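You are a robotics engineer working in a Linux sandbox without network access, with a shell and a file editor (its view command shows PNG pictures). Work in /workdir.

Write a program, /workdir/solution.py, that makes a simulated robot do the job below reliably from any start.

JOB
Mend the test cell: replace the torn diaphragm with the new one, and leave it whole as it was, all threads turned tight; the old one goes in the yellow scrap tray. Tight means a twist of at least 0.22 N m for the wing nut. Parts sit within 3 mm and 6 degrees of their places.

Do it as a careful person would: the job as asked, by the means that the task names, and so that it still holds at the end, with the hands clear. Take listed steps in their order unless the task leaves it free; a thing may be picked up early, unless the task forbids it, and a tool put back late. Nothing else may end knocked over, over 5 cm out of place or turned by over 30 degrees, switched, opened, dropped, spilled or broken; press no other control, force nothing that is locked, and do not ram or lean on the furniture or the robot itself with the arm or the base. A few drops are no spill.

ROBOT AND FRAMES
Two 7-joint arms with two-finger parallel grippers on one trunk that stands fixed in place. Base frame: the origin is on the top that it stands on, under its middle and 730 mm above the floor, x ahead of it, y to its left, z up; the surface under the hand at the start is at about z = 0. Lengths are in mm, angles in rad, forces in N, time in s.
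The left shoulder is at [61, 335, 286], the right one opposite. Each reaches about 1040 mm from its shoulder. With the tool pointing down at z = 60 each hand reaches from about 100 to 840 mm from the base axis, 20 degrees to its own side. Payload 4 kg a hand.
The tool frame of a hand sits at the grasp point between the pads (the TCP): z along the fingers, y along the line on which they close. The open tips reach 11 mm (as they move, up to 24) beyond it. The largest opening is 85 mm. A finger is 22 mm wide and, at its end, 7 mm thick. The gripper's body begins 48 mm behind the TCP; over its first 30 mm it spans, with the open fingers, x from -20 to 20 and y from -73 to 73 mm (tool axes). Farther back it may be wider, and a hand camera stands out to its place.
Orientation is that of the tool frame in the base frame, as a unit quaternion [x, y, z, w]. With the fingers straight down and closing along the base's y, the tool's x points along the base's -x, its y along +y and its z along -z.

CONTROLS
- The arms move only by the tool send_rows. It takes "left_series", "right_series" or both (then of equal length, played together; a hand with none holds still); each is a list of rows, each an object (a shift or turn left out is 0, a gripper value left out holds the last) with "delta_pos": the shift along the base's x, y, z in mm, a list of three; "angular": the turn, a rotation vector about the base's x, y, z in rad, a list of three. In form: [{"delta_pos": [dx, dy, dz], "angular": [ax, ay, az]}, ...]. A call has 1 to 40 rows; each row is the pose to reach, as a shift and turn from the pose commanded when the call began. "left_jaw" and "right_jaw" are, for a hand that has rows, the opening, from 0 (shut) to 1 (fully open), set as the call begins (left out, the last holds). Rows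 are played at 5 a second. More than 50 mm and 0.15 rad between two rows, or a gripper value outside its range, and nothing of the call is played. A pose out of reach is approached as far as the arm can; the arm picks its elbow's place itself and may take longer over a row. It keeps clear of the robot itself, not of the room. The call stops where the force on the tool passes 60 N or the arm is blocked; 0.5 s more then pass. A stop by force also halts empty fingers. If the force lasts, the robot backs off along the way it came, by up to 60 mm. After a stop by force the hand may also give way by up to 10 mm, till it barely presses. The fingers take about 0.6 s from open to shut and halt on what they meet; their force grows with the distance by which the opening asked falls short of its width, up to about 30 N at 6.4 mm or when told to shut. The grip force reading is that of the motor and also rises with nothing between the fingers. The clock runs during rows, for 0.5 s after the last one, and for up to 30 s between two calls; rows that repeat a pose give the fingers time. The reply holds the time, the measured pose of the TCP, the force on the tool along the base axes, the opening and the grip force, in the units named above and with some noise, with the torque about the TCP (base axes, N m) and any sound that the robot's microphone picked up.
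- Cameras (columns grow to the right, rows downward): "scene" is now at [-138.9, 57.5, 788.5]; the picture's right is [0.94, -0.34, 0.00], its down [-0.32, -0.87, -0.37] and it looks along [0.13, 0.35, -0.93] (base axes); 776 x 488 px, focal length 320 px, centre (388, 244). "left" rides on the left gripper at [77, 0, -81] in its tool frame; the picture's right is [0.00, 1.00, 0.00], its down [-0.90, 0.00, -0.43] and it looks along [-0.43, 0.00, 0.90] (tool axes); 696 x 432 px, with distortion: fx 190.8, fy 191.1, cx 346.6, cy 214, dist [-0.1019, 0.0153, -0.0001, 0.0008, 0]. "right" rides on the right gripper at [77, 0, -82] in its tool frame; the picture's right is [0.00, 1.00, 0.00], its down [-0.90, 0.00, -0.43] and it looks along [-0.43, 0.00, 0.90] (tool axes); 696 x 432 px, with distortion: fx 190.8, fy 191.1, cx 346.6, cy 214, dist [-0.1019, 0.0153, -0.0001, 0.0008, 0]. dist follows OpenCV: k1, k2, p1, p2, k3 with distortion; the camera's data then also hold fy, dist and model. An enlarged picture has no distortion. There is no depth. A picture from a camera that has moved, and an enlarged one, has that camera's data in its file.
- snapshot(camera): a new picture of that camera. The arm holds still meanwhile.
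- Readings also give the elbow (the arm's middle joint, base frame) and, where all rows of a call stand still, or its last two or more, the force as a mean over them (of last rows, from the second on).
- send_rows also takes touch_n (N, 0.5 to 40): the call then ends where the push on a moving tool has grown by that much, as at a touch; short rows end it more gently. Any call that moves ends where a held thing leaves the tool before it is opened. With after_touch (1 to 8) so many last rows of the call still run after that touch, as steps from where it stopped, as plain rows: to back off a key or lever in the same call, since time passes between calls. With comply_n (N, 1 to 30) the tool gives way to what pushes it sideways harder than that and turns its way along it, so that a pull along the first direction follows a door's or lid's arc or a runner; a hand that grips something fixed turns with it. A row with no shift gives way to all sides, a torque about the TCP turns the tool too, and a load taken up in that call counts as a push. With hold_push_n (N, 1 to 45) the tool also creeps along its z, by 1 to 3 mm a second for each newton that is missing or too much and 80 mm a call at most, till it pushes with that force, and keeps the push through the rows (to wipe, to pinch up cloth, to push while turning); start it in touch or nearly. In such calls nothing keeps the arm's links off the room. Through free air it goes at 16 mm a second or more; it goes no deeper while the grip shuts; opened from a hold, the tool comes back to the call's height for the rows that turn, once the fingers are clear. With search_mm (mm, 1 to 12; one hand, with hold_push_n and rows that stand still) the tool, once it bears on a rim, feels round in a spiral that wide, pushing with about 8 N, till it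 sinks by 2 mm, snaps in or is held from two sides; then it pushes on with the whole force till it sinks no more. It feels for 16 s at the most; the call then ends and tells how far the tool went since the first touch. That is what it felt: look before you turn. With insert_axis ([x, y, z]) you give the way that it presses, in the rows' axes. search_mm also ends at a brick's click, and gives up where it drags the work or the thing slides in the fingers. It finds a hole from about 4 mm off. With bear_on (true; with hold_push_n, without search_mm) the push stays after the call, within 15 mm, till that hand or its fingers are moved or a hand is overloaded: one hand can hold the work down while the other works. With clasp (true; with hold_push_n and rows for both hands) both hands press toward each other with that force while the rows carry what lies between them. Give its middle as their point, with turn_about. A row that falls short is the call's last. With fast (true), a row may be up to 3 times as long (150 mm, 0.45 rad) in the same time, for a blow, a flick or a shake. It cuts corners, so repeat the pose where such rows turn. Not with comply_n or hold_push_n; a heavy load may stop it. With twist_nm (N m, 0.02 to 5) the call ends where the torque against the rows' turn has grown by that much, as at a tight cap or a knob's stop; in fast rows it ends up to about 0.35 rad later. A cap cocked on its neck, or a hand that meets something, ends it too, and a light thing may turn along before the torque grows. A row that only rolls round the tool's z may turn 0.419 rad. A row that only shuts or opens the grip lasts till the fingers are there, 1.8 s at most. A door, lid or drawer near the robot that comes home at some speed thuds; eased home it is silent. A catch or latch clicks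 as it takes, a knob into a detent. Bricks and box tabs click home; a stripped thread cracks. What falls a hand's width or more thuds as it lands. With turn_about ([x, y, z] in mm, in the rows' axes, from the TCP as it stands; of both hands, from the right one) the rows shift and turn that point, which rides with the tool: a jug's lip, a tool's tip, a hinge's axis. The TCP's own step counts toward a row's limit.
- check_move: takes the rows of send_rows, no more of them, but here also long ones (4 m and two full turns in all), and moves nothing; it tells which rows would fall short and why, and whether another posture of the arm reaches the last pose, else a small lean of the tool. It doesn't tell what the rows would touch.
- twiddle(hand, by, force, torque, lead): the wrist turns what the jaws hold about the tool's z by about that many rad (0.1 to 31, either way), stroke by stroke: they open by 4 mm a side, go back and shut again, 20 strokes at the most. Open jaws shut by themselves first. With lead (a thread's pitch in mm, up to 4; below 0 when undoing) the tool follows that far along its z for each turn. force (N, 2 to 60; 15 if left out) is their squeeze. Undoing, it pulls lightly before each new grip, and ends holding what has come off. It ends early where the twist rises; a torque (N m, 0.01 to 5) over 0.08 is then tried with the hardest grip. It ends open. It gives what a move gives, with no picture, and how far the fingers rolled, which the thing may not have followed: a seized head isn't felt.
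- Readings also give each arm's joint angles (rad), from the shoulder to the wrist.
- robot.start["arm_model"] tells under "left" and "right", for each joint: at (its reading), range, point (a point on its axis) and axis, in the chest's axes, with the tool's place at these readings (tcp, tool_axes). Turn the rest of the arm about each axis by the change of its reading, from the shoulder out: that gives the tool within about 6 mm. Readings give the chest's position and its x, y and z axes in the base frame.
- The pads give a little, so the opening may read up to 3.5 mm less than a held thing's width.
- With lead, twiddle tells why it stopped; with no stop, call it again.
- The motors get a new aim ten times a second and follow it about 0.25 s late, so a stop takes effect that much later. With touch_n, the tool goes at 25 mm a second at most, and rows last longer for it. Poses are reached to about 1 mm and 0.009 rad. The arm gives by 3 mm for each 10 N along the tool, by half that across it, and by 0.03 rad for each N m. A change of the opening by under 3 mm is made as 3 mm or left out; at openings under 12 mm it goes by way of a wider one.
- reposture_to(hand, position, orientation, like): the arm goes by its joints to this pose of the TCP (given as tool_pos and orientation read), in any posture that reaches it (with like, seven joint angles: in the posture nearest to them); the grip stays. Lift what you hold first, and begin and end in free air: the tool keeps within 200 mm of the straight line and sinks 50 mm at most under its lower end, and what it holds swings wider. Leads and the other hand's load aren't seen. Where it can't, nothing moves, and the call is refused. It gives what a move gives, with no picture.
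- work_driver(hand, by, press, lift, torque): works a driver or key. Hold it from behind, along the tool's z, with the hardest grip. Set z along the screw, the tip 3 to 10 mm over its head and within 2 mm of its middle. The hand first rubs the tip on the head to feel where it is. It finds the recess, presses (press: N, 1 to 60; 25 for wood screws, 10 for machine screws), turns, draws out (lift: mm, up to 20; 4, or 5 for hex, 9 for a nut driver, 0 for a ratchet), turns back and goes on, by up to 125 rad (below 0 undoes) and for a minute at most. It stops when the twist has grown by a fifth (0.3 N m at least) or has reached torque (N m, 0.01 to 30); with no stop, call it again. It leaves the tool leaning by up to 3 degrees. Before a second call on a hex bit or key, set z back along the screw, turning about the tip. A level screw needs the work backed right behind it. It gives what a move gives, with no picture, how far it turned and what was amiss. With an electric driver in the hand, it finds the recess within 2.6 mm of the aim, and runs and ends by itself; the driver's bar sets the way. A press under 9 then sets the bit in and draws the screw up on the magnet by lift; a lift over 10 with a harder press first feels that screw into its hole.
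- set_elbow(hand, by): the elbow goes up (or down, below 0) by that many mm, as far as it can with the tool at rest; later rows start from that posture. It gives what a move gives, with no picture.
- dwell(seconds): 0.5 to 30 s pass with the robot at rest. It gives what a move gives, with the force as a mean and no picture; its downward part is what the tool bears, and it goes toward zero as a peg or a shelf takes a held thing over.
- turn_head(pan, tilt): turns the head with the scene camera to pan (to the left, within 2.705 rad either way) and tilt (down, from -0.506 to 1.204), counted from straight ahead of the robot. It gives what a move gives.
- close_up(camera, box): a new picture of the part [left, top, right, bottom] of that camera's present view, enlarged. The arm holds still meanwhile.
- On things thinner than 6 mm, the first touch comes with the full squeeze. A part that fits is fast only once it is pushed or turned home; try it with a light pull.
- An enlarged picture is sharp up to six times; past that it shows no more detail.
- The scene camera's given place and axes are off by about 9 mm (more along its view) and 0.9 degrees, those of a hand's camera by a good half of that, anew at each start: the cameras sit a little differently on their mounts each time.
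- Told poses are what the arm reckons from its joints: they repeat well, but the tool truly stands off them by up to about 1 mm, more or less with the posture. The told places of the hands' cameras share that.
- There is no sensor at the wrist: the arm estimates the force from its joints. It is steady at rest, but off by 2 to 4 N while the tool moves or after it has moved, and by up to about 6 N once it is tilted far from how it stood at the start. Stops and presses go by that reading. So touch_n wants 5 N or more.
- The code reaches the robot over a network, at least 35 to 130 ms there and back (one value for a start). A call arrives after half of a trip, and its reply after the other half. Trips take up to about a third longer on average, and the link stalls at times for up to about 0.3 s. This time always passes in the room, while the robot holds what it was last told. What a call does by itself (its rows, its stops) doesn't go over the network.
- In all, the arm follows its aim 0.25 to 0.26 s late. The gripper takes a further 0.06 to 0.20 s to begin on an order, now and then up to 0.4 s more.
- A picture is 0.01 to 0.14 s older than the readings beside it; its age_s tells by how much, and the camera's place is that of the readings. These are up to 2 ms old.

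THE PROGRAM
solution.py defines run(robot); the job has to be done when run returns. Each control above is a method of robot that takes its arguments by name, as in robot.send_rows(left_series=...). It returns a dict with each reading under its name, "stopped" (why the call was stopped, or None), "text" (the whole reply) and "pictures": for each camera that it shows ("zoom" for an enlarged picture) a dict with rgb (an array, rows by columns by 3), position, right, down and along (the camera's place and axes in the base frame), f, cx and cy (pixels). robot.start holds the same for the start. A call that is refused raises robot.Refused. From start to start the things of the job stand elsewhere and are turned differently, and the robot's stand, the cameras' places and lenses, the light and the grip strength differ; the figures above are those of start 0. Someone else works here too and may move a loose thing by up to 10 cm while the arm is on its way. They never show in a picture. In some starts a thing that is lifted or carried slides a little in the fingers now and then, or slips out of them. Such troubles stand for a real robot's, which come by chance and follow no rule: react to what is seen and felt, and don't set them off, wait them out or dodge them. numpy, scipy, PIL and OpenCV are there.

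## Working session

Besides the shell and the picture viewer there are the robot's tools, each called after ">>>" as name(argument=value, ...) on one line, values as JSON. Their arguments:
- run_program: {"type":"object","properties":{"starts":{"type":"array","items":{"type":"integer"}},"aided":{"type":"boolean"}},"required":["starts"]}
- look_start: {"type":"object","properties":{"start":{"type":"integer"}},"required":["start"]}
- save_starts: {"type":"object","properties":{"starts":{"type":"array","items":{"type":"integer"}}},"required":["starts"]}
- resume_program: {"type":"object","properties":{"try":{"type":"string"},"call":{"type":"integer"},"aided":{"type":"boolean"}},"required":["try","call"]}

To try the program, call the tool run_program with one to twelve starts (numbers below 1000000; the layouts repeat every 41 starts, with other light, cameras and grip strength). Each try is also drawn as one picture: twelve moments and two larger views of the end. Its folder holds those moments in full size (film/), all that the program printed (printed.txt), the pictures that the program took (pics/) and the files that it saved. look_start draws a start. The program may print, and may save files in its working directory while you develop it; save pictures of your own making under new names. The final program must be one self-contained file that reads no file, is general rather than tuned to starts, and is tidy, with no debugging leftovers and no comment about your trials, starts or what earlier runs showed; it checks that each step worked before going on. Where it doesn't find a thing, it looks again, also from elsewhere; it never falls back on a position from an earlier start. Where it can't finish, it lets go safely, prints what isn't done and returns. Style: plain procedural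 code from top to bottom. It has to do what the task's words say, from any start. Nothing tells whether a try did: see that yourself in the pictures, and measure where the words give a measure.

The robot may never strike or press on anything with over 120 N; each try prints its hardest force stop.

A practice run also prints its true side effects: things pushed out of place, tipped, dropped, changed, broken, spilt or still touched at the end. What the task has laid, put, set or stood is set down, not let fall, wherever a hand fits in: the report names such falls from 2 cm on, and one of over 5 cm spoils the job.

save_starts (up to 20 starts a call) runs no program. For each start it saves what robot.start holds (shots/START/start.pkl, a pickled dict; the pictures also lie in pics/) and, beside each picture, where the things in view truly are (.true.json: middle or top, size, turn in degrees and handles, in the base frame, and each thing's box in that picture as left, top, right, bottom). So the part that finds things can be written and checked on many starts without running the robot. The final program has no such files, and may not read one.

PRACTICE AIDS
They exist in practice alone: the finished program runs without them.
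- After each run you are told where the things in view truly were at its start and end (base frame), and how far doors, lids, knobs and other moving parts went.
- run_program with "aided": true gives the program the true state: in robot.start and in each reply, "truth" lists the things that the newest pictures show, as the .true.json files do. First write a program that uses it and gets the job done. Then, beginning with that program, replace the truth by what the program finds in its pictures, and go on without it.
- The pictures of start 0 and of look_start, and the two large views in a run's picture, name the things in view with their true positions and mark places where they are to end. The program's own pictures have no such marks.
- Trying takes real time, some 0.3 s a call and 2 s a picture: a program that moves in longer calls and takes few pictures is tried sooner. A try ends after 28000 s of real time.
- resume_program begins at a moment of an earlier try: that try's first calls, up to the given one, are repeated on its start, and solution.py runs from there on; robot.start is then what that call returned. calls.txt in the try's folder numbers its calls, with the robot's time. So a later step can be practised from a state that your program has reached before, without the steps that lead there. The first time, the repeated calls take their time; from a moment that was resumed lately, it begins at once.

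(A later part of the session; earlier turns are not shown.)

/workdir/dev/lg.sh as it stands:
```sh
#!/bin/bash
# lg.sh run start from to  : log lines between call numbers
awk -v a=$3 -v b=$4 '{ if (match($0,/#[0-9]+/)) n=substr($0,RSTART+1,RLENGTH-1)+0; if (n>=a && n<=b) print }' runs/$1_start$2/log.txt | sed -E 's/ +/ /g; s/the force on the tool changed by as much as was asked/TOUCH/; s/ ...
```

```bash
cd /workdir; dev/lg.sh 030 80 410 466 200 | grep -v "'touch_n': 12"; dev/lg.sh 030 80 0 6 260
```

```text
 #410 send5 t644 [ 185.1 -574. 122.3] az-89.8 F [0.5, 1.1, 0.1] Tz 0.07 o 39.7 e693 j3 -0.33 j7 -0.62 
 < locate ['piston'] #411 0.561 q [0.56, 0.24, 0.22] at [ 184.68 -573.12 -0. ] err [-0.32 0.88 -0.5 ] yaw -75.1 true -75.0 tilt 0/0.0 cpu 0.4
 #412 send2 t647 [ 184.3 -573.5 69.5] az-89.8 F [0.2, 0.5, 1.1] Tz 0.32 o 39.7 e672 j3 -0.22 j7 -0.74 
 #415 send3 t651 [ 184.9 -572.9 39.9] az-89.8 F [-0.5, -0.1, 1.1] Tz 0.26 o 21.3 e654 j3 -0.14 j7 -0.78 
 < note_grip ['piston'] #416 False in hand [ 0.17 0. 39.9 ] n203 cpu 0.1
 #417 send2 t652 [ 184.5 -572.9 121.8] az-89.8 F [-1.5, -0.2, -0.5] Tz 0.02 o 21.3 e693 j3 -0.30 j7 -0.63 
 < pick ['piston', 'seat'] #417 True checks 2 cpu 0.6
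 > bring ['piston', 'seat'] #417
 #419 send5 t654 [ 340.2 -479.8 121.2] az-60.1 F [-1.9, 0.0, 0.5] Tz 0.2 o 21.3 e680 j3 -0.48 j7 -0.85 
 > lower_onto [] #419
 < measure_sag [] #420 False piston in hand [ 0.17 0. 39.9 ] err [-0.68 0. -5.2 ] yaw -45.3 true -45.0 tilt 0/0.1 cpu 0.1
 #421 send1 t655 [ 338.5 -480.3 114.6] az-59.7 F [-0.4, 0.0, 1.4] Tz 0.34 o 21.3 e678 j3 -0.47 j7 -0.85 
 #424 send19 t661 [ 340.2 -480.5 73.4] az-60.2 F [-1.0, 0.9, 4.4] Tz 0.3 o 21.3 e660 j3 -0.40 j7 -0.97 {'touch_n': 6} 
 < lower_onto [] #424 False off goal [ 0.74 -0.47 -5.5 ] cpu 0.1
 #425 send2 t662 [ 340. -479.3 121. ] az-60.2 F [-0.5, -0.1, 0.2] Tz 0.09 o 21.3 e679 j3 -0.50 j7 -0.85 
 < bring ['piston', 'seat'] #425 False checks 1 cpu 0.1
 > bring ['piston', 'parking'] #425
 #427 send5 t665 [ 184.2 -572.1 120. ] az-89.8 F [-0.7, 0.7, -0.4] Tz 0.35 o 21.3 e692 j3 -0.33 j7 -0.66 
 > lower_onto [] #427
 < measure_sag [] #428 False piston in hand [ 0.17 0. 39.9 ] err [ 0.03 0.64 -5.4 ] yaw -75.1 true -75.0 tilt 0/0.3 cpu 0.1
 #429 send2 t666 [ 184.6 -572.9 60.4] az-89.9 F [-0.3, -0.8, 0.2] Tz 0.3 o 21.3 e667 j3 -0.21 j7 -0.75 
 #432 send8 t671 [ 184.8 -573.2 34.7] az-89.8 F [-1.1, 0.6, 3.7] Tz 0.42 o 21.3 e651 j3 -0.13 j7 -0.80 {'touch_n': 6} 
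 < lower_onto [] #432 True off goal [ 0.41 -0.9 -5.2 ] cpu 0.1
 < bring ['piston', 'parking'] #432 [ 184.28 -572.69 0. ] checks 1 cpu 0.7
 > release ['piston'] #432
 #433 send3 t673 [ 184.6 -573.1 33.7] az-89.8 F [-0.8, 0.0, 1.0] Tz 0.43 o 40.5 e650 j3 -0.12 j7 -0.80 
 #434 send2 t674 [ 184.7 -572.2 121.8] az-89.8 F [-0.3, -1.3, -1.1] Tz -0.02 o 40.5 e693 j3 -0.36 j7 -0.67 
 < locate ['piston'] #435 0.557 q [0.56, 0.26, 0.21] at [ 184.99 -573.33 -0. ] err [-0.01 0.67 -0.5 ] yaw -75.1 true -75.0 tilt 0/0.0 cpu 0.5
 < release ['piston'] #435 True cpu 0.5
 > pick ['piston', 'seat'] #435
 > over_cell ['piston'] #435
 #436 send5 t676 [ 339.4 -480.7 121.5] az-90.2 F [-1.1, 0.0, 0.2] Tz 0.28 o 40.5 e681 j3 -0.41 j7 -1.31 
 #437 send4 t677 [ 339.6 -481. 121.8] az-62.9 F [0.0, 0.7, 0.6] Tz 0.17 o 40.5 e678 j3 -0.52 j7 -0.91 
 < over_cell ['piston'] #437 False cpu 0.0
 < plan_taking ['piston'] #439 (([ 184.99, -573.33, 39.5 , -1.57, 0. ]), ([ 339.53, -480.35, 78.5 , -1.05, 0. ])) checks 2 cpu 0.1
 #440 send5 t679 [ 184.9 -572.5 121.6] az-90.0 F [1.3, 0.0, -0.3] Tz 0.08 o 40.5 e692 j3 -0.37 j7 -0.67 
 < locate ['piston'] #441 0.562 q [0.56, 0.26, 0.26] at [ 184.89 -573.47 -0. ] err [-0.11 0.53 -0.5 ] yaw -75.1 true -75.0 tilt 0/0.0 cpu 0.5
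 #442 send2 t681 [ 184.5 -573.5 69.7] az-89.8 F [-0.8, -0.8, 0.5] Tz 0.24 o 40.5 e671 j3 -0.27 j7 -0.77 
 #445 send3 t685 [ 184.7 -573.3 39.7] az-89.8 F [-0.3, 1.5, 1.7] Tz 0.35 o 0.0 e654 j3 -0.16 j7 -0.83 
 #446 send2 t686 [ 184.7 -573.3 39.6] az-89.8 F [-0.2, 1.4, 1.8] Tz 0.34 o 40.0 e654 j3 -0.16 j7 -0.83 
 #447 send2 t687 [ 184.3 -573.6 121.5] az-89.8 F [0.3, 0.5, -0.4] Tz 0.11 o 40.0 e692 j3 -0.40 j7 -0.69 
 < pick ['piston', 'seat'] #447 False checks 2 cpu 0.6
 > pick ['piston', 'seat'] #447
 #449 send1 t688 [ 185.1 -573.2 150.2] az-90.0 F [-0.7, -0.6, -0.9] Tz 0.09 o 40.0 e699 j3 -0.42 j7 -0.62 
 #450 send3 t690 [ 191.2 -524.3 239.7] az-97.7 F [0.2, -0.2, 0.5] Tz 0.12 o 85.3 e705 j3 -0.42 j7 -0.66 
 #451 TRUTH piston [141.0, -531.0, 14.0] yaw -79.0 tilt 0
 < strays ['piston'] #451 True [([ 275., -513.]), ([ 143., -530.]), ([ 186., -390.]), ([ 450., -648.])] cpu 0.2
 < locate ['piston'] #452 0.0 q [0.05, 0.04, 0.03, 0.09, 0.12, 0.08] at [ 184.89 -573.47 -0. ] err [ 43.89 -42.47 -0.5 ] yaw -75.1 true -79.0 tilt 0/0.0 cpu 7.8
 < locate ['piston'] #453 0.46 q [0.04, 0.17, 0.04, 0.33, 0.46, 0.45] at [ 300.5 -475.27 20.42] err [150.9 47.05 0.67] yaw -44.8 true -79.0 tilt 0/115.2 cpu 8.2
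 < locate ['piston'] #454 0.464 q [0.46, 0.22, 0.18, 0.48, 0.33, 0.35] at [ 140.54 -531.12 0. ] err [-0.46 -0.12 -0.5 ] yaw 175.6 true -79.0 tilt 0/0.0 cpu 6.2
 < locate ['piston'] #455 0.0 q [0.08, 0.05, 0.07, 0.17, 0.23, 0.17] at [ 185.66 -389.65 0. ] err [ 44.66 141.35 -0.5 ] yaw 135.0 true -79.0 tilt 0/0.0 cpu 8.5
 < plan_taking ['piston'] #457 (([ 142.32, -532.89, 40.58, -3.93, 0.14]), ([ 338.28, -478.18, 79.58, -1.05, 0.14])) checks 2 cpu 0.2
 #458 send9 t723 [ 166.9 -527.9 182.1] az-161.6 F [0.9, 0.3, 1.1] Tz 0.37 o 40.5 e707 j3 -0.46 j7 -1.90 
 #459 send9 t725 [ 141.9 -533.6 126.5] az135.0 F [0.3, 0.5, 1.5] Tz 0.33 o 40.5 e696 j3 -0.33 j7 -2.98 
 < locate ['piston'] #460 0.575 q [0.57, 0.31, 0.26] at [ 140.71 -530.46 0. ] err [-0.29 0.54 -0.5 ] yaw 175.6 true -79.0 tilt 0/0.0 cpu 0.3
 #461 send2 t727 [ 142.9 -531.9 70.2] az135.2 F [-0.5, -0.8, 1.0] Tz 0.16 o 40.5 e675 j3 -0.11 j7 -3.00 
 #464 send3 t731 [ 143.3 -532.1 40.4] az134.8 F [-0.8, 0.6, 1.1] Tz 0.17 o 21.9 e656 j3 0.07 j7 -2.87 
 < note_grip ['piston'] #465 False in hand [-2.69 0. 40.42] n196 cpu 0.1
 #466 send2 t732 [ 142.9 -532.5 125.7] az134.7 F [-0.1, -0.3, -0.4] Tz 0.1 o 21.9 e697 j3 0.18 j7 -2.79 
 < pick ['piston', 'seat'] #466 True checks 3 cpu 31.5
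 > bring ['piston', 'seat'] #466
 > survey [] #0
 > cell_seen_from_above [] #0
 #1 send2 t14 [ 395.8 -575.4 350.1] az180.0 F [-0.1, 0.2, -0.4] Tz 0.2 o 85.3 e693 j3 0.43 j7 -2.40 
 #2 send3 t15 [536.1 -91.6 345.2] az180.0 F [0.4, -1.0, -1.9] Tz -0.19 o 85.3 e512 j3 0.13 j7 2.43 SHORT left hand out of reach, approached as far as the arm can: row 2 (row 2: joint 6 at its end (1 is at the shoulder); short by 14.0 mm and 0.0 rad)
 #3 send23 t21 [389.2 706.7 344.3] az-89.6 F [-1.8, -1.4, 1.2] Tz -0.17 o 85.3 e658 j3 0.48 j7 2.58 
 #5 send10 t24 [ 361.5 -515.1 349.7] az-108.7 F [1.1, -1.5, 1.5] Tz 0.12 o 85.3 e705 j3 0.25 j7 -1.31 
 #6 send9 t26 [ 331. -462.3 350. ] az-45.0 F [0.8, -0.8, 1.1] Tz 0.14 o 85.3 e706 j3 0.16 j7 -0.34 
```

```bash
cd /workdir; ls; wc -l src/*.py; cat dev/build.sh
```

```text
dev
pics
runs
shots
solution.py
src
src_016
src_019
src_022
src_024
src_027
src_028
start0
tab.py
   77 src/a_head.py
   97 src/b_shapes.py
   81 src/c_parts.py
  202 src/d_vision.py
  154 src/e_scene.py
  222 src/f_arm.py
  142 src/g_survey.py
  242 src/h_plan.py
  274 src/i_handle.py
  158 src/j_nuts.py
   74 src/k_job.py
 1723 total
#!/bin/bash
# build.sh [debug [extra.py]]
cd /workdir
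python3 - "$@" <<'PY'
import glob,sys
s="\n\n\n".join(open(f).read().strip("\n") for f in sorted(glob.glob("src/[a-z]_*.py")))+"\n"
if len(sys.argv)>1: s+=open("dev/debug.py").read()
for x in sys.argv[2:]: s+=open(x).read()
open("solution.py","w").write(s)
PY
python3 -c "import ast;ast.parse(open('/workdir/solution.py').read())"; wc -l solution.py
```

```bash
cd /workdir; cat src/a_head.py src/b_shapes.py src/c_parts.py
```

```text
"""Replace the torn diaphragm of the test cell.

One arm does the job while the other stands aside.  Every part is found by
fitting its outline to pictures of the hand camera, on the bench, in the cell
and in the fingers.  Lengths are in mm and angles in rad; a pose is a 4 x 4
matrix in the base frame, and a part's own origin is the middle of its foot.
"""
import contextlib
import itertools
import math

import cv2
import numpy as np
from scipy.optimize import least_squares
from scipy.spatial import ConvexHull
from scipy.spatial.transform import Rotation

UP = np.array([0.0, 0.0, 1.0])
TURN = 2 * math.pi
QUARTER = TURN / 4
DEG = math.pi / 180


# ---------------------------------------------------------------- geometry

def pose_of(place=(0, 0, 0), turn=(0, 0, 0)):
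    pose = np.eye(4)
    pose[:3, :3] = Rotation.from_rotvec(turn).as_matrix()
    pose[:3, 3] = place
    return pose


def standing(place, yaw=0.0):
    return pose_of(place, yaw * UP)


def apply(pose, points):
    return np.asarray(points, float) @ pose[:3, :3].T + pose[:3, 3]


def inverse(pose):
    return np.linalg.inv(pose)


def shifted(pose, shift):
    return pose_of(shift) @ pose


def heading(angle):
    return np.array([math.cos(angle), math.sin(angle), 0.0])


def bearing(vector):
    return math.atan2(vector[1], vector[0])


def wrap(angle, period=TURN):
    return (angle + period / 2) % period - period / 2


def unit(vectors):
    return vectors / np.maximum(np.linalg.norm(vectors, axis=-1, keepdims=True), 1e-9)


def apart(a, b):
    """The level distance between two places."""
    return math.hypot(a[0] - b[0], a[1] - b[1])


def tilt_of(pose):
    return math.acos(min(1.0, max(-1.0, pose[2, 2])))


def yaw_of(pose):
    return bearing(pose[:3, 0])


# ------------------------------------------------------------------ shapes

def hoops(profile):
    return np.array([r * heading(i * TURN / 16) + z * UP for r, z in profile for i in range(16)])


def lathe(profile, x=0.0):
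    """A turned solid from its (radius, height) outline, counter-clockwise."""
    profile = np.array(profile, float)
    section = np.zeros((500, 200), np.uint8)
    cv2.fillPoly(section, [np.round(profile * 5).astype(np.int32)], 1)
    section = cv2.erode(section, np.ones((3, 3), np.uint8), borderValue=1)
    return {"kind": "lathe", "profile": profile, "at": np.array([x, 0.0, 0.0]), "section": section,
            "corners": hoops(profile) + (x, 0, 0)}


def prism(one_face, other_face):
    faces = np.array([one_face, other_face], float)
    corners = faces.reshape(-1, 3)
    return {"kind": "prism", "faces": faces, "planes": ConvexHull(corners).equations, "corners": corners}


def block(x0, x1, y0, y1, z0, z1):
    corners = [(x0, y0), (x1, y0), (x1, y1), (x0, y1)]
    return prism([(x, y, z0) for x, y in corners], [(x, y, z1) for x, y in corners])


def coil(radius, wire, turns, heights):
    """A wound wire whose middle has these heights after these turns."""
    return {"kind": "coil", "radius": radius, "wire": wire, "turns": turns, "heights": heights,
            "corners": hoops([(radius + wire, heights[0] - wire), (radius + wire, heights[-1] + wire)])}


def corners_of(solids):
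    return np.concatenate([solid["corners"] for solid in solids])


def inside(solid, points):
    if solid["kind"] == "prism":
        return (points @ solid["planes"][:, :3].T + solid["planes"][:, 3]).max(-1) < -0.15
    if solid["kind"] == "lathe":
        local = points - solid["at"]
        r = np.clip(np.hypot(local[..., 0], local[..., 1]) * 5 + 0.5, 0, 199).astype(int)
        z = np.clip(local[..., 2] * 5 + 0.5, 0, 499).astype(int)
        return (solid["section"][z, r] > 0) & (local[..., 2] > 0.2)
    laps = np.arctan2(points[..., 1:2], points[..., :1]) / TURN % 1 + np.arange(solid["turns"][-1])
    above = np.abs(points[..., 2:] - np.interp(laps, solid["turns"], solid["heights"])).min(-1)
    return np.hypot(np.hypot(points[..., 0], points[..., 1]) - solid["radius"], above) < solid["wire"] - 0.25


def along_line(a, b, gap):
    count = int(np.linalg.norm(b - a) / gap)
    share = (np.arange(count)[:, None] + 0.5) / max(count, 1)
    return a + share * (b - a), np.tile(unit(b - a), (count, 1))


def outline(solid, eye, gap):
    """Points and directions along the edges and contours that an eye may see."""
    lines = []
    if solid["kind"] == "prism":
        one, other = solid["faces"]
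        for i in range(len(one)):
            for a, b in ((one[i - 1], one[i]), (other[i - 1], other[i]), (one[i], other[i])):
                lines.append(along_line(a, b, gap))
    elif solid["kind"] == "lathe":
        sight = eye - solid["at"]
        for (r0, z0), (r, z) in zip(np.roll(solid["profile"], 1, 0), solid["profile"]):
            angles = np.linspace(0, TURN, int(TURN * r / gap), endpoint=False)
            out = np.stack([np.cos(angles), np.sin(angles), 0 * angles], 1)
            lines.append((solid["at"] + r * out + z * UP, np.cross(UP, out)))
            if r == r0 and z > z0 and math.hypot(*sight[:2]) > r > 0:
                for side in (-1, 1):
                    rim = heading(bearing(sight) + side * math.acos(r / math.hypot(*sight[:2])))
                    lines.append(along_line(solid["at"] + r * rim + z0 * UP, solid["at"] + r * rim + z * UP, gap))
    else:
        laps = np.linspace(0, solid["turns"][-1], int(solid["turns"][-1] * TURN * solid["radius"] / gap))
        core = np.stack([solid["radius"] * np.cos(TURN * laps), solid["radius"] * np.sin(TURN * laps),
                         np.interp(laps, solid["turns"], solid["heights"])], 1)
        run = unit(np.gradient(core, axis=0))
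        out = unit(np.cross(run, eye - core)) * solid["wire"]
        lines += [(core + out, run), (core - out, run)]
    return np.concatenate([line[0] for line in lines]), np.concatenate([line[1] for line in lines])


def hidden(points, eye, bodies):
    """Which points lie behind or in one of the bodies, given as (solids, pose)."""
    steps = 0.7 * 1.11 ** np.arange(50) + 0.35 * np.arange(50)
    rays = points[:, None] + unit(eye - points)[:, None] * steps[:, None]
    rays = np.where((steps < np.linalg.norm(eye - points, axis=1)[:, None])[..., None], rays, eye)
    covered = np.zeros(len(points), bool)
    for solids, pose in bodies:
        local = apply(inverse(pose), rays)
        for solid in solids:
            covered[~covered] = inside(solid, local[~covered]).any(1)
    return covered


# ------------------------------------------------------------------- parts

STUD_X = 68.1
PITCH = 1.25
HEXAGON = [5.5 * heading(i * TURN / 6) for i in range(6)]
WING = [(7.1, 11.3), (18.75, 17.5), (18.75, 28), (-18.75, 28), (-18.75, 17.5), (-7.1, 11.3)]

PLATE = block(-105.8, 105.8, -45.4, 45.4, 0, 5.4)
BODY = block(-83.1, 83.1, -36.1, 36.1, 5.4, 41.9)
BOLTS = [prism([p + (x, y, 5.4) for p in HEXAGON], [p + (x, y, 10.8) for p in HEXAGON])
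         for x in (-96, 96) for y in (-33.8, 33.8)]
STUDS = [lathe([(0, 42), (4, 42), (4, 68), (3, 69), (0, 69)], x) for x in (-STUD_X, STUD_X)]
COVER = [block(-83, 83, -29, 29, 0, 8), lathe([(0, 8), (22, 8), (22, 35), (19, 38), (0, 38)])]
NUT = [lathe([(0, 0), (9.45, 0), (9.45, 10.3), (8.45, 11.3), (0, 11.3)]),
       prism([(x, -3.75, z) for x, z in WING], [(x, 3.75, z) for x, z in WING])]
CAP = [lathe([(0, 0), (11, 0), (11, 5), (16, 5), (16, 13), (13, 16), (0, 16)])]
SPRING = [coil(14.1, 1.7, [0, 0.65, 5.35, 6], [1.9, 1.9, 28.3, 28.3])]
PISTON = [lathe([(7.5, 0), (19, 0), (19, 6), (11, 6), (11, 26.2), (10.2, 27), (8.3, 27), (7.5, 26.2)])]
RING = [lathe([(21, 0), (28, 0), (28, 13), (27, 14), (22, 14), (21, 13)])]
DIAPHRAGM = [lathe([(0, 0), (27.5, 0), (27.5, 3), (20.9, 3), (19.4, 3), (7, 3), (7, 17.5), (5.5, 19), (0, 19)])]
TRAY = [block(-65, 65, -55, 55, 0, 4), block(-65, -62, -55, 55, 4, 28), block(62, 65, -55, 55, 4, 28),
        block(-62, 62, -55, -52, 4, 28), block(-62, 62, 52, 55, 4, 28)]
TRAY_FLOOR = 4.0

# seat: the height of the foot in the cell; entry: how deep it goes in; grip: the TCP's height over the foot;
# opening: of the jaws before and after; width: where they take it; period: the turn after which it looks the same;
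# tilts: at which it may lean or lie after a fall, in degrees about its x axis or, below nought, its y axis.
FIELDS = ("solids", "seat", "entry", "grip", "opening", "width", "period", "tilts")
PARTS = {name: dict(zip(FIELDS, values)) for name, *values in (
    ("first wing nut", NUT, 61, 8, 38, 36, 7.5, TURN / 2, (-60, 90, 108)),
    ("second wing nut", NUT, 61, 8, 38, 36, 7.5, TURN / 2, (-60, 90, 108)),
    ("cover", COVER, 53, 33, 39, 65, 44, TURN / 2, ()),
    ("spring cap", CAP, 70, 5, 29.5, 50, 32, 0, (18, 90, 180)),
    ("spring", SPRING, 45, 21, 35.5, 50, 32, TURN, (18, 90)),
    ("piston", PISTON, 39, 16, 39.5, 40, 22, 0, (18, 111, 180)),
    ("clamp ring", RING, 39, 3, 26, 72, 56, 0, (15, 90)),
    ("torn diaphragm", DIAPHRAGM, 36, 6, 31, 35, 14, 0, (15, 144)),
    ("new diaphragm", DIAPHRAGM, 36, 6, 31, 35, 14, 0, (15, 144)))}
ORDER = list(PARTS)
NUTS = {"first wing nut": -STUD_X, "second wing nut": STUD_X}
STACK = ["cover", "spring cap", "spring", "piston", "clamp ring"]


def moved(solid, x, z):
    if solid["kind"] == "prism":
        return prism(*(solid["faces"] + (x, 0, z)))
    return lathe(solid["profile"] + (0, z), x)


OPEN_CELL = ([PLATE, block(-29, 29, -36.1, 36.1, 5.4, 38.9)] + BOLTS + STUDS
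             + [block(29 * side, 83.1 * side, -36.1, 36.1, 5.4, 41.9) for side in (-1, 1)])
CLOSED_CELL = ([PLATE] + BOLTS + [BODY] + [moved(solid, 0, 53) for solid in COVER]
               + [moved(solid, x, 61) for x in (-STUD_X, STUD_X) for solid in NUT])
CELL_SHADES = [0.25] + [1.0] * 4 + [0.75, 1.0, 1.0] + [0.6, 0.18] * 2


def tip_of(opening):
    """How far the finger tips reach beyond the TCP."""
    return float(np.interp(opening, [0, 20, 40, 56, 72, 85], [24, 24, 22.6, 19.9, 16, 11]))


def fingers(opening):
    """The gripper as blocks in the tool frame."""
    tip, pad = tip_of(opening), opening / 2
    return [block(-x, x, side * (pad + inner), side * (pad + outer), tip - back, tip - front)
            for side in (-1, 1)
            for x, inner, outer, back, front in ((11.5, -0.3, 8, 38, -0.5), (8, 6, 16, 50, 6), (14, 6, 26, 75, 36))]


def hand_points(opening):
    """Points on the fingers, the palm, the camera and the wrist, in the tool frame."""
    solids = fingers(opening) + [block(-20, 20, -45, 45, -78, -48), block(-38, 38, -45, 45, -130, -70),
                                 block(38, 100, -45, 45, -120, -70), block(-50, 50, -50, 50, -360, -130)]
    return np.concatenate([outline(solid, UP, 7)[0] for solid in solids] + [corners_of(solids)])


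def part_points(solids):
    """Points on and in a part, in its own frame."""
    rim = np.concatenate([outline(solid, UP, 7)[0] if solid["kind"] == "prism" else solid["corners"]
                          for solid in solids])
    return np.concatenate([rim, rim * (0.5, 0.5, 1), rim * (1, 0, 1)])
```

```bash
cd /workdir; cat src/f_arm.py src/h_plan.py
```

```text
# ----------------------------------------------------------------- the arm
# A stance is five numbers: the TCP's place, the azimuth of the camera's side of the hand,
# and how far the fingers lean toward that side.

STILL = [{"delta_pos": [0.0, 0.0, 0.0]}]
SIDES = {"right": 1, "left": -1}
WRIST = 310.0
SHOULDER = 286.0
CLEAR = 150.0
LOOKOUT = 240.0
COLUMN_BERTH = 180.0
ELBOW_PLAY = 0.3


class Trouble(Exception):
    """A step that can't be finished."""


def order(job, control, **arguments):
    reply = getattr(job["robot"], control)(**arguments)
    job["readings"].update(reply)
    return reply


def reading(job, name):
    return job["readings"][job["hand"] + "_" + name]


def tool_pose(job):
    return pose_of(reading(job, "tool_pos"), Rotation.from_quat(reading(job, "orientation")).as_rotvec())


def tool_at(stance):
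    return standing(stance[:3], stance[3]) @ pose_of(turn=(0, -stance[4], 0)) @ np.diag([1.0, -1, -1, 1])


def arm_bearing(job, place):
    return bearing(place[:3] - job["bases"][job["hand"]])


def easy_azimuth(job, place):
    return arm_bearing(job, place) - SIDES[job["hand"]] * 35 * DEG


def stance_now(job):
    """The present stance, with the azimuth counted the way the wrist is wound."""
    tool = tool_pose(job)
    wound = arm_bearing(job, tool[:3, 3]) + SIDES[job["hand"]] * reading(job, "joint angles")[6]
    azimuth = wound + wrap(bearing(tool[:3, 1]) + TURN / 4 - wound)
    return np.r_[tool[:3, 3], azimuth, math.asin(tool[:3, 2] @ heading(azimuth))]


def at_height(stance, height):
    return np.r_[stance[:2], height, stance[3:]]


def round_the_column(job, start, goal):
    """The stances after the start on a line to a goal, bent where it would pass close to the other arm's column."""
    foot = next(base for hand, base in job["bases"].items() if hand != job["hand"])
    length, way = apart(start, goal), []
    for share in np.linspace(0, 1, int(length / 50) + 2)[1:-1]:
        stance = start + share * (goal - start)
        least = min(COLUMN_BERTH, apart(start, foot) + 0.6 * share * length,
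                    apart(goal, foot) + 0.6 * (1 - share) * length)
        if apart(stance, foot) < least:
            way.append(np.r_[foot[:2] + least * unit(stance[:2] - foot[:2]), stance[2:]])
    return way + [goal]


def between(job, stances, step, turn):
    """The stances after the first on a way through all of them, at most a step and a turn apart."""
    way = [stances[0]]
    for start, goal in zip(stances, stances[1:]):
        for corner in round_the_column(job, start, goal):
            change = corner - way[-1]
            count = max(1, math.ceil(np.linalg.norm(change[:3]) / step), math.ceil(math.hypot(*change[3:]) / turn))
            way += [corner - change * left / count for left in range(count)[::-1]]
    return way[1:]


def rows_through(job, stances):
    now, rows, last = tool_pose(job), [], np.zeros(3)
    for stance in stances:
        tool = tool_at(stance)
        turn = Rotation.from_matrix(tool[:3, :3] @ now[:3, :3].T).as_rotvec()
        last = min((turn, turn - TURN * unit(turn)), key=lambda vector: np.linalg.norm(vector - last))
        rows.append({"delta_pos": (tool[:3, 3] - now[:3, 3]).tolist(), "angular": last.tolist()})
    return rows


def straight_rows(shift, step=45.0):
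    count = max(1, math.ceil(np.linalg.norm(shift) / step))
    return [{"delta_pos": (shift * (i + 1) / count).tolist()} for i in range(count)]


def rolling_rows(roll, lift=0.0):
    """Rows that ease into and out of a roll about the upright, which keeps the hand on its axis."""
    count = max(2, math.ceil(abs(roll) / 0.16))
    shares = (1 - np.cos(np.arange(1, count + 1) * math.pi / count)) / 2
    return [{"delta_pos": [0.0, 0.0, lift * share], "angular": [0.0, 0.0, roll * share]} for share in shares]


def follow_held(job):
    """Keeps track of the carried part."""
    name = job["held"]["name"]
    thing = job["things"][name]
    thing["pose"] = tool_pose(job) @ job["held"]["pose"]
    if reading(job, "opening") < job["held"]["opening"] - 4:
        print(f"The {name} has slipped out of the fingers.")
        thing.update(pose=fallen_pose(job, name, thing["pose"]), lost=True)
        job["held"] = None


def send(job, rows, opening=None, **options):
    """Plays rows on the working hand; tells whether the call was stopped."""
    options[job["hand"] + "_series"] = rows
    if opening is not None:
        options[job["hand"] + "_jaw"] = min(1.0, opening / 85)
    stopped = order(job, "send_rows", **options)["stopped"]
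    if job["held"]:
        follow_held(job)
    return bool(stopped)


def reachable(job, stances, leeway=0.0):
    """Whether the arm can go through the stances, with some leeway to all sides at the last two."""
    spare = [stance + np.r_[leeway * heading(i * QUARTER), 0, 0]
             for stance in stances[:-3:-1] for i in range(4) if leeway]
    ways = (between(job, [stance_now(job)] + stances + spare, 30 * size, 0.12 * size) for size in 1.2 ** np.arange(30))
    rows = rows_through(job, next(way for way in ways if len(way) <= 40))
    try:
        return not any("fall short" in key for key in job["robot"].check_move(**{job["hand"] + "_series": rows}))
    except job["robot"].Refused:
        return False


def arrived(job, goal, slack=3.0):
    miss = stance_now(job) - goal
    return np.linalg.norm(miss[:3]) < slack and math.hypot(*miss[3:]) < 0.02 + slack / 100


def keep_elbow_up(job):
    if reading(job, "elbow")[2] < 440:
        with contextlib.suppress(job["robot"].Refused):
            order(job, "set_elbow", hand=job["hand"], by=80)


def glide(job, goal, opening=None, step=45.0, **options):
    """Moves to a stance; tells whether the hand got there."""
    way = between(job, [stance_now(job), goal], step, 0.13)
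    for piece in np.array_split(way, math.ceil(len(way) / 16)):
        if send(job, rows_through(job, piece), opening, **options) or not arrived(job, piece[-1], 10):
            break
    return arrived(job, goal)


def rise(job, height):
    now = stance_now(job)
    return now[2] > height - 3 or glide(job, at_height(now, height))


def travel(job, goal, opening=None):
    """Goes up, across and down to a stance in free air, or back if it falls short; tells whether the hand got there."""
    if not rise(job, min(goal[2], CLEAR)):
        return False
    start = stance_now(job)
    glide(job, at_height(goal, max(goal[2], start[2] if apart(goal, start) > 150 else 0)), opening)
    keep_elbow_up(job)
    if arrived(job, goal) or (apart(goal, stance_now(job)) < 25 and glide(job, goal)):
        return True
    glide(job, at_height(start, max(start[2], stance_now(job)[2])))
    return False


def elbow_astray(job):
    """How far the third joint is from the arm's best posture, with the elbow away from the robot's middle."""
    stance = stance_now(job)
    roll = stance[3] - easy_azimuth(job, stance)
    return reading(job, "joint angles")[2] + 0.65 * SIDES[job["hand"]] + 0.27 * roll


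def swing_elbow_out(job):
    if abs(elbow_astray(job)) > ELBOW_PLAY and rise(job, LOOKOUT):
        joints = np.array(reading(job, "joint angles")) - 1.75 * elbow_astray(job) * np.eye(7)[2]
        with contextlib.suppress(job["robot"].Refused):
            order(job, "reposture_to", hand=job["hand"], position=list(reading(job, "tool_pos")),
                  orientation=list(reading(job, "orientation")), like=joints.tolist())


def feel_down(job, goal, heights):
    """Comes down by stages at these heights over a stance, which keeps the joints' play taken up.

    Tells whether nothing was in the way and nothing slipped out of the fingers."""
    held, stages = job["held"], [at_height(goal, goal[2] + height) for height in heights]
    glide(job, stages[0])
    for stage in stages[1:]:
        if not any(job["held"] is held and glide(job, stage, step=step, touch_n=12) for step in (5, 2)):
            return False
    return job["held"] is held


def press_down(job, height, force):
    """Sinks slowly to a height of the TCP; tells whether it touched something before."""
    depth = min(58.0, max(1.0, stance_now(job)[2] - height))
    return send(job, straight_rows(-depth * UP, 1.5), touch_n=force)


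def take_view(job, middle=None, half=0.0):
    """A picture of the hand camera: its whole view, or enlarged round a point."""
    if middle is None:
        picture = order(job, "snapshot", camera=job["hand"])["pictures"][job["hand"]]
        job["lens"] = dict(view_of(picture), pose=inverse(tool_pose(job)) @ view_of(picture)["told"])
    else:
        lens = dict(job["lens"], pose=tool_pose(job) @ job["lens"]["pose"] @ job["mount"])
        size = np.array(lens["rgb"].shape[1::-1], float)
        reach = min(200.0, max(36.0, half * pixels_per_mm(lens, middle)))
        pixel = np.clip(project(lens, middle), reach, size - reach)
        box = np.r_[pixel - reach, pixel + reach].tolist()
        picture = order(job, "close_up", camera=job["hand"], box=box)["pictures"]["zoom"]
    return dict(view_of(picture, job["mount"]), fingers=[(fingers(reading(job, "opening")), tool_pose(job))])


# ---------------------------------------------------------------- planning

LEANS = np.array([0, 8, -8, 15, -15, 22, -22, 30, -30]) * DEG
STEEP_LEANS = np.array([45, -42, 36, -35, 28, -28]) * DEG
STEEPEST = 42 * DEG
ASKEW = 1 * DEG
TOPPLED = 45 * DEG
PAD = 18.0
SNUG = 2.5
LEEWAY = 3.5


def top_of(thing):
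    return apply(thing["pose"], corners_of(thing["solids"]))[:, 2].max()


def hover(job, name, stance):
    """The stance raised so that the part, if it is held, passes over everything else."""
    tallest = max(top_of(thing) for other, thing in job["things"].items() if other != name)
    hang = PARTS[name]["grip"] + 30 * abs(stance[4])
    return at_height(stance, max(tallest + 13 + hang, stance[2] + 35))


def on_cell(job, place):
    x, y, _ = apply(inverse(job["things"]["cell"]["pose"]), place[:3])
    return bool(abs(x) < 84 and abs(y) < 37)


def skyline(job, name, margin=4.0):
    """Maps of how high things stand, a part itself left out: one without what belongs to the cell, one with it."""
    maps = [job["ground"].copy(), job["ground"].copy()]
    for other, thing in job["things"].items():
        for solid in thing["solids"] if other != name else []:
            heights = footprint(job["places"], [solid], thing["pose"]) * top_of(dict(thing, solids=[solid]))
            for each in maps[on_cell(job, thing["pose"][:3, 3]):]:
                np.maximum(each, heights, out=each, casting="unsafe")
    return [cv2.dilate(each, disc(margin)) for each in maps]


def fallen_pose(job, name, pose):
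    """Where a part that has dropped from a pose likely stands: on its seat if it was over it, else on what is below."""
    place = seat_of(job, name)[:3, 3]
    if apart(place, pose[:3, 3]) > 10:
        heights = skyline(dict(job, ground=0 * job["ground"]), name, 1)[1]
        place = np.r_[pose[:2, 3], pick_up(heights, on_map(job["places"], [[pose[:3, 3]]]))[0]]
    return standing(place, yaw_of(pose))


def passable(job, maps, points, stances, grace=0.0):
    """Whether points of the tool frame stay over the maps' heights on a way, and the wrist in reach but for a grace."""
    shoulder = job["bases"][job["hand"]] + SHOULDER * UP
    for stance in between(job, stances, 25, 0.25)[::-1]:
        tool = tool_at(stance)
        wrist, palm = apply(tool, [-WRIST * UP, -0.5 * WRIST * UP])
        if (apart(wrist, shoulder) < 232 - grace or np.linalg.norm(wrist - shoulder) > 712 + grace
                or any(apart(palm, base) < 120 - grace for base in job["bases"].values())):
            return False
        placed = apply(tool, points)
        heights = pick_up(maps[not on_cell(job, stance)], on_map(job["places"], placed)[None])[0]
        if (placed[:, 2] + 1 < heights).any():
            return False
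    return True


def azimuths(job, place, first, step):
    """The azimuths whole steps from a first one that suit the wrist at a place, the easiest first."""
    easy = easy_azimuth(job, place)
    turns = wrap(first + step * np.arange(round(TURN / step)) - easy)
    return [easy + turn for turn in sorted(turns, key=abs) if abs(turn) < 135 * DEG]


def widest_grip(name):
    """The figures for taking a part at its widest along its x axis, as one that lies on its side has to be taken."""
    corners = corners_of(PARTS[name]["solids"])
    half = corners[:, 0].max()
    return {"grip": corners[corners[:, 0] > half - 0.1, 2].mean() + PAD, "opening": 2 * half + 17, "width": 2 * half}


def by_the_tips(job, name):
    return name in NUTS and job["things"][name]["width"] > PARTS[name]["width"]


def grip_azimuths(job, name):
    pose = job["things"][name]["pose"]
    if name in NUTS:
        first, step = yaw_of(pose) + QUARTER * by_the_tips(job, name), TURN / 2
    elif math.sin(tilt_of(pose)) > 0.5:
        first, step = bearing(pose[:3, 2]), TURN / 2
    else:
        first, step = yaw_of(job["things"]["cell"]["pose"]), 15 * DEG
    return azimuths(job, pose[:3, 3], first, step)


def grip_stance(job, name, azimuth, lean):
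    """The stance that takes a part where it is, with the finger tips over what it rests on."""
    thing = job["things"][name]
    pads = apply(thing["pose"], (thing["grip"] - PAD) * UP)
    pads[2] = max(pads[2], apply(thing["pose"], corners_of(thing["solids"]))[:, 2].min() + 7) + 9 * abs(math.sin(lean))
    return np.r_[pads - PAD * (math.sin(lean) * heading(azimuth) - math.cos(lean) * UP), azimuth, lean]


def load_points(job, name, held):
    """Points on the hand and on a part that it holds at a pose, in the tool frame."""
    thing = job["things"][name]
    return np.r_[hand_points(thing["opening"]), apply(held, part_points(thing["solids"]))]


def placing_stance(held, points, place, azimuth):
    """The stance that stands a held part at a place, as upright as the hand can lean, with no point lower."""
    stance = np.r_[0, 0, 0, azimuth, np.clip(math.atan2(held[0, 2], -held[2, 2]), -STEEPEST, STEEPEST)]
    stance[:3] = place - (tool_at(stance) @ held)[:3, 3]
    depth = place[2] - apply(tool_at(stance), points)[:, 2].min()
    return at_height(stance, stance[2] + depth) if depth > 1 else stance


def plan_placing(job, name, maps, held, start, goals):
    """The first of the goals that a held part can be brought to from a stance, and the stance that stands it there."""
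    points, checks = load_points(job, name, held), 0
    skew, step = 0.0, 15 * DEG
    if name == "cover" or by_the_tips(job, name):
        skew, step = yaw_of(tool_at(placing_stance(held, points, UP, 0)) @ held), TURN / 2
    for goal in goals:
        place, misses = goal["pose"][:3, 3], 0
        for azimuth in goal.get("azimuths") or azimuths(job, place, yaw_of(goal["pose"]) - skew, step):
            end = placing_stance(held, points, place, azimuth)
            way = [hover(job, name, start), hover(job, name, end), end]
            if passable(job, maps, points, way):
                if reachable(job, way, goal.get("leeway", LEEWAY)):
                    return goal, end
                checks, misses = checks + 1, misses + 1
                if checks > 60:
                    return None
                if misses > 3 and len(goals) > 1:
                    break
    return None


def plan_taking(job, name, goals, leans):
    """The stance that takes a part so that it can be brought to one of the goals, that goal, and the stance there."""
    pose, points = job["things"][name]["pose"], hand_points(job["things"][name]["opening"])
    margins = (skyline(job, name), LEEWAY, 0.0), (skyline(job, name, 1), 1.0, 6.0)
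    for lean in leans if goals else []:
        dead_ends = 0
        for (maps, leeway, grace), azimuth in itertools.product(margins, grip_azimuths(job, name)):
            if lean * heading(azimuth) @ pose[:3, 2] > 0.2:
                continue
            stance = grip_stance(job, name, azimuth, lean)
            above = hover(job, name, stance)
            way = [at_height(stance_now(job), max(above[2], stance_now(job)[2])), above, stance]
            if (dead_ends < (6 if name == "cover" else 1) and passable(job, maps, points, way, grace)
                    and reachable(job, way, leeway)):
                plan = plan_placing(job, name, margins[0][0], inverse(tool_at(stance)) @ pose, stance, goals)
                if plan:
                    return stance, *plan
                dead_ends += 1
    return None


def plan_fetching(job, name, goals_of):
    """Chooses how to grip a part; gives the stance, and whether it only serves to stand the part anew on the bench."""
    thing, goals = job["things"][name], goals_of(job, name)
    tilt, hint = tilt_of(thing["pose"]), goals[0].get("lean", 0) if goals else 0
    usual = [0.0] if name in NUTS else sorted(LEANS, key=lambda lean: abs(lean - hint))
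    righting = sorted(np.r_[LEANS, STEEP_LEANS], key=lambda lean: abs(abs(lean) - tilt / 2))
    as_usual, at_widest = tilt < TOPPLED, tilt > TOPPLED and name != "cover"
    if name in NUTS:
        at_widest, as_usual = np.abs(thing["pose"][2, :2]) < 0.5
    for possible, grip, leans, makeshift in ((tilt < ASKEW, PARTS[name], usual, False),
                                             (as_usual, PARTS[name], righting, True),
                                             (at_widest, widest_grip(name), righting, True)):
        if possible:
            thing.update(grip)
            plan = plan_taking(job, name, parking(job, name) if makeshift else goals, leans)
            if plan:
                return plan[0], makeshift
    return None


def room_round(job, taken, points):
    """How far each of some points lies from what a map marks as taken."""
    room = cv2.distanceTransform((taken == 0).astype(np.uint8), cv2.DIST_L2, 5) * MAP_STEP
    return pick_up(room, on_map(job["places"], points))


def parking(job, name):
    """Goals on the bare bench for a part, clear of later parts' lots: its own lot, then near and roomy spots."""
    places, things, lots = job["places"], job["things"], job["lots"]
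    taken = job["ground"] + sum(lots[other]["room"] for other in ORDER[ORDER.index(name) + 1:] if other in lots)
    for other, thing in things.items():
        if other != name and (other == "cell" or not on_cell(job, thing["pose"][:3, 3])):
            berth = {"cell": 2, "tray": 2, "new diaphragm": 14}.get(other, 6)
            taken += cv2.dilate(footprint(places, thing["solids"], thing["pose"]), disc(berth))
    cell = things["cell"]["pose"]
    spots = apply(cell, grid(300, 10 if name == "cover" else 5))
    reach = np.linalg.norm(spots - job["bases"][job["hand"]], axis=1)
    squeeze = np.maximum(110 - room_round(job, job["ground"] > 120, spots[None])[0], 0)
    effort = np.linalg.norm(spots - cell[:3, 3], axis=1) + 3 * (squeeze + np.maximum(np.abs(reach - 472) - 207, 0))
    found = []
    for yaw in yaw_of(cell) + (np.arange(-90, 90, 15) * DEG if name == "cover" else np.zeros(1)):
        points = spots[:, None] + apply(standing((0, 0, 0), yaw), part_points(PARTS[name]["solids"]))
        spare = room_round(job, taken, points).min(1)
        cost = effort - 6 * np.minimum(spare, 18) + 20 * abs(yaw - yaw_of(cell))
        found += [(cost[i], spots[i], yaw) for i in np.flatnonzero(spare > 5)]
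    chosen = []
    for _, spot, yaw in sorted(found, key=lambda entry: entry[0])[:2500]:
        if len(chosen) < 90 and all(apart(spot, at) > 16 or abs(yaw - turn) > 0.4 for at, turn in chosen):
            chosen.append((spot, yaw))
    goals = [{"pose": standing(spot, yaw), "entry": 0, "slack": 12, "leeway": 2 * LEEWAY} for spot, yaw in chosen]
    return [goal for goal in ([lots[name]] if name in lots else []) + goals
            if all(apart(goal["pose"][:3, 3], spot) > 25 for spot in things[name].get("awkward", []))]


def allot_parking(job):
    """Shares the bare bench out among the parts, the most awkward first, each with room for the fingers."""
    things, lots = job["things"], job["lots"]
    for name in ("cover", "clamp ring", *reversed(NUTS), "piston", "spring", "spring cap"):
        parked = {other: dict(things[other], pose=lots[other]["pose"])
                  for other in ORDER[:ORDER.index(name)] if other in lots}
        trial = dict(job, things={other: things[other] for other in ("cell", "tray", "new diaphragm", name)} | parked)
        plan = plan_taking(trial, name, parking(trial, name), [0.0] if name in NUTS else LEANS)
        if plan:
            goal, stance = plan[1:]
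            pose = standing(goal["pose"][:3, 3], stance[3]) if name in NUTS else goal["pose"]
            jaws = [solid for solid in fingers(PARTS[name]["opening"]) if solid["corners"][:, 2].max() > 0]
            room = cv2.dilate(footprint(job["places"], PARTS[name]["solids"], pose), disc(6))
            room |= footprint(job["places"], jaws, tool_at(stance))
            lots[name] = dict(goal, pose=pose, room=room, lean=stance[4], leeway=LEEWAY)


def seat(job, name):
    """A part's seat as a goal, drawn toward where the hand saw the parts as it took them out."""
    pose = seat_of(job, name)
    offset = np.median([job["things"][other]["first seen"] for other in STACK], 0) - pose[:3, 3]
    return [{"pose": shifted(pose, offset * (0.6, 0.6, 0)), "entry": PARTS[name]["entry"], "slack": SNUG}]


def in_tray(job, name):
    spots = sorted(grid(2, 1, (13, 0, 0), (0, 8, 0)), key=np.linalg.norm)
    return [{"pose": job["things"]["tray"]["pose"] @ standing(spot + TRAY_FLOOR * UP), "entry": 24, "slack": 12}
            for spot in spots]
```

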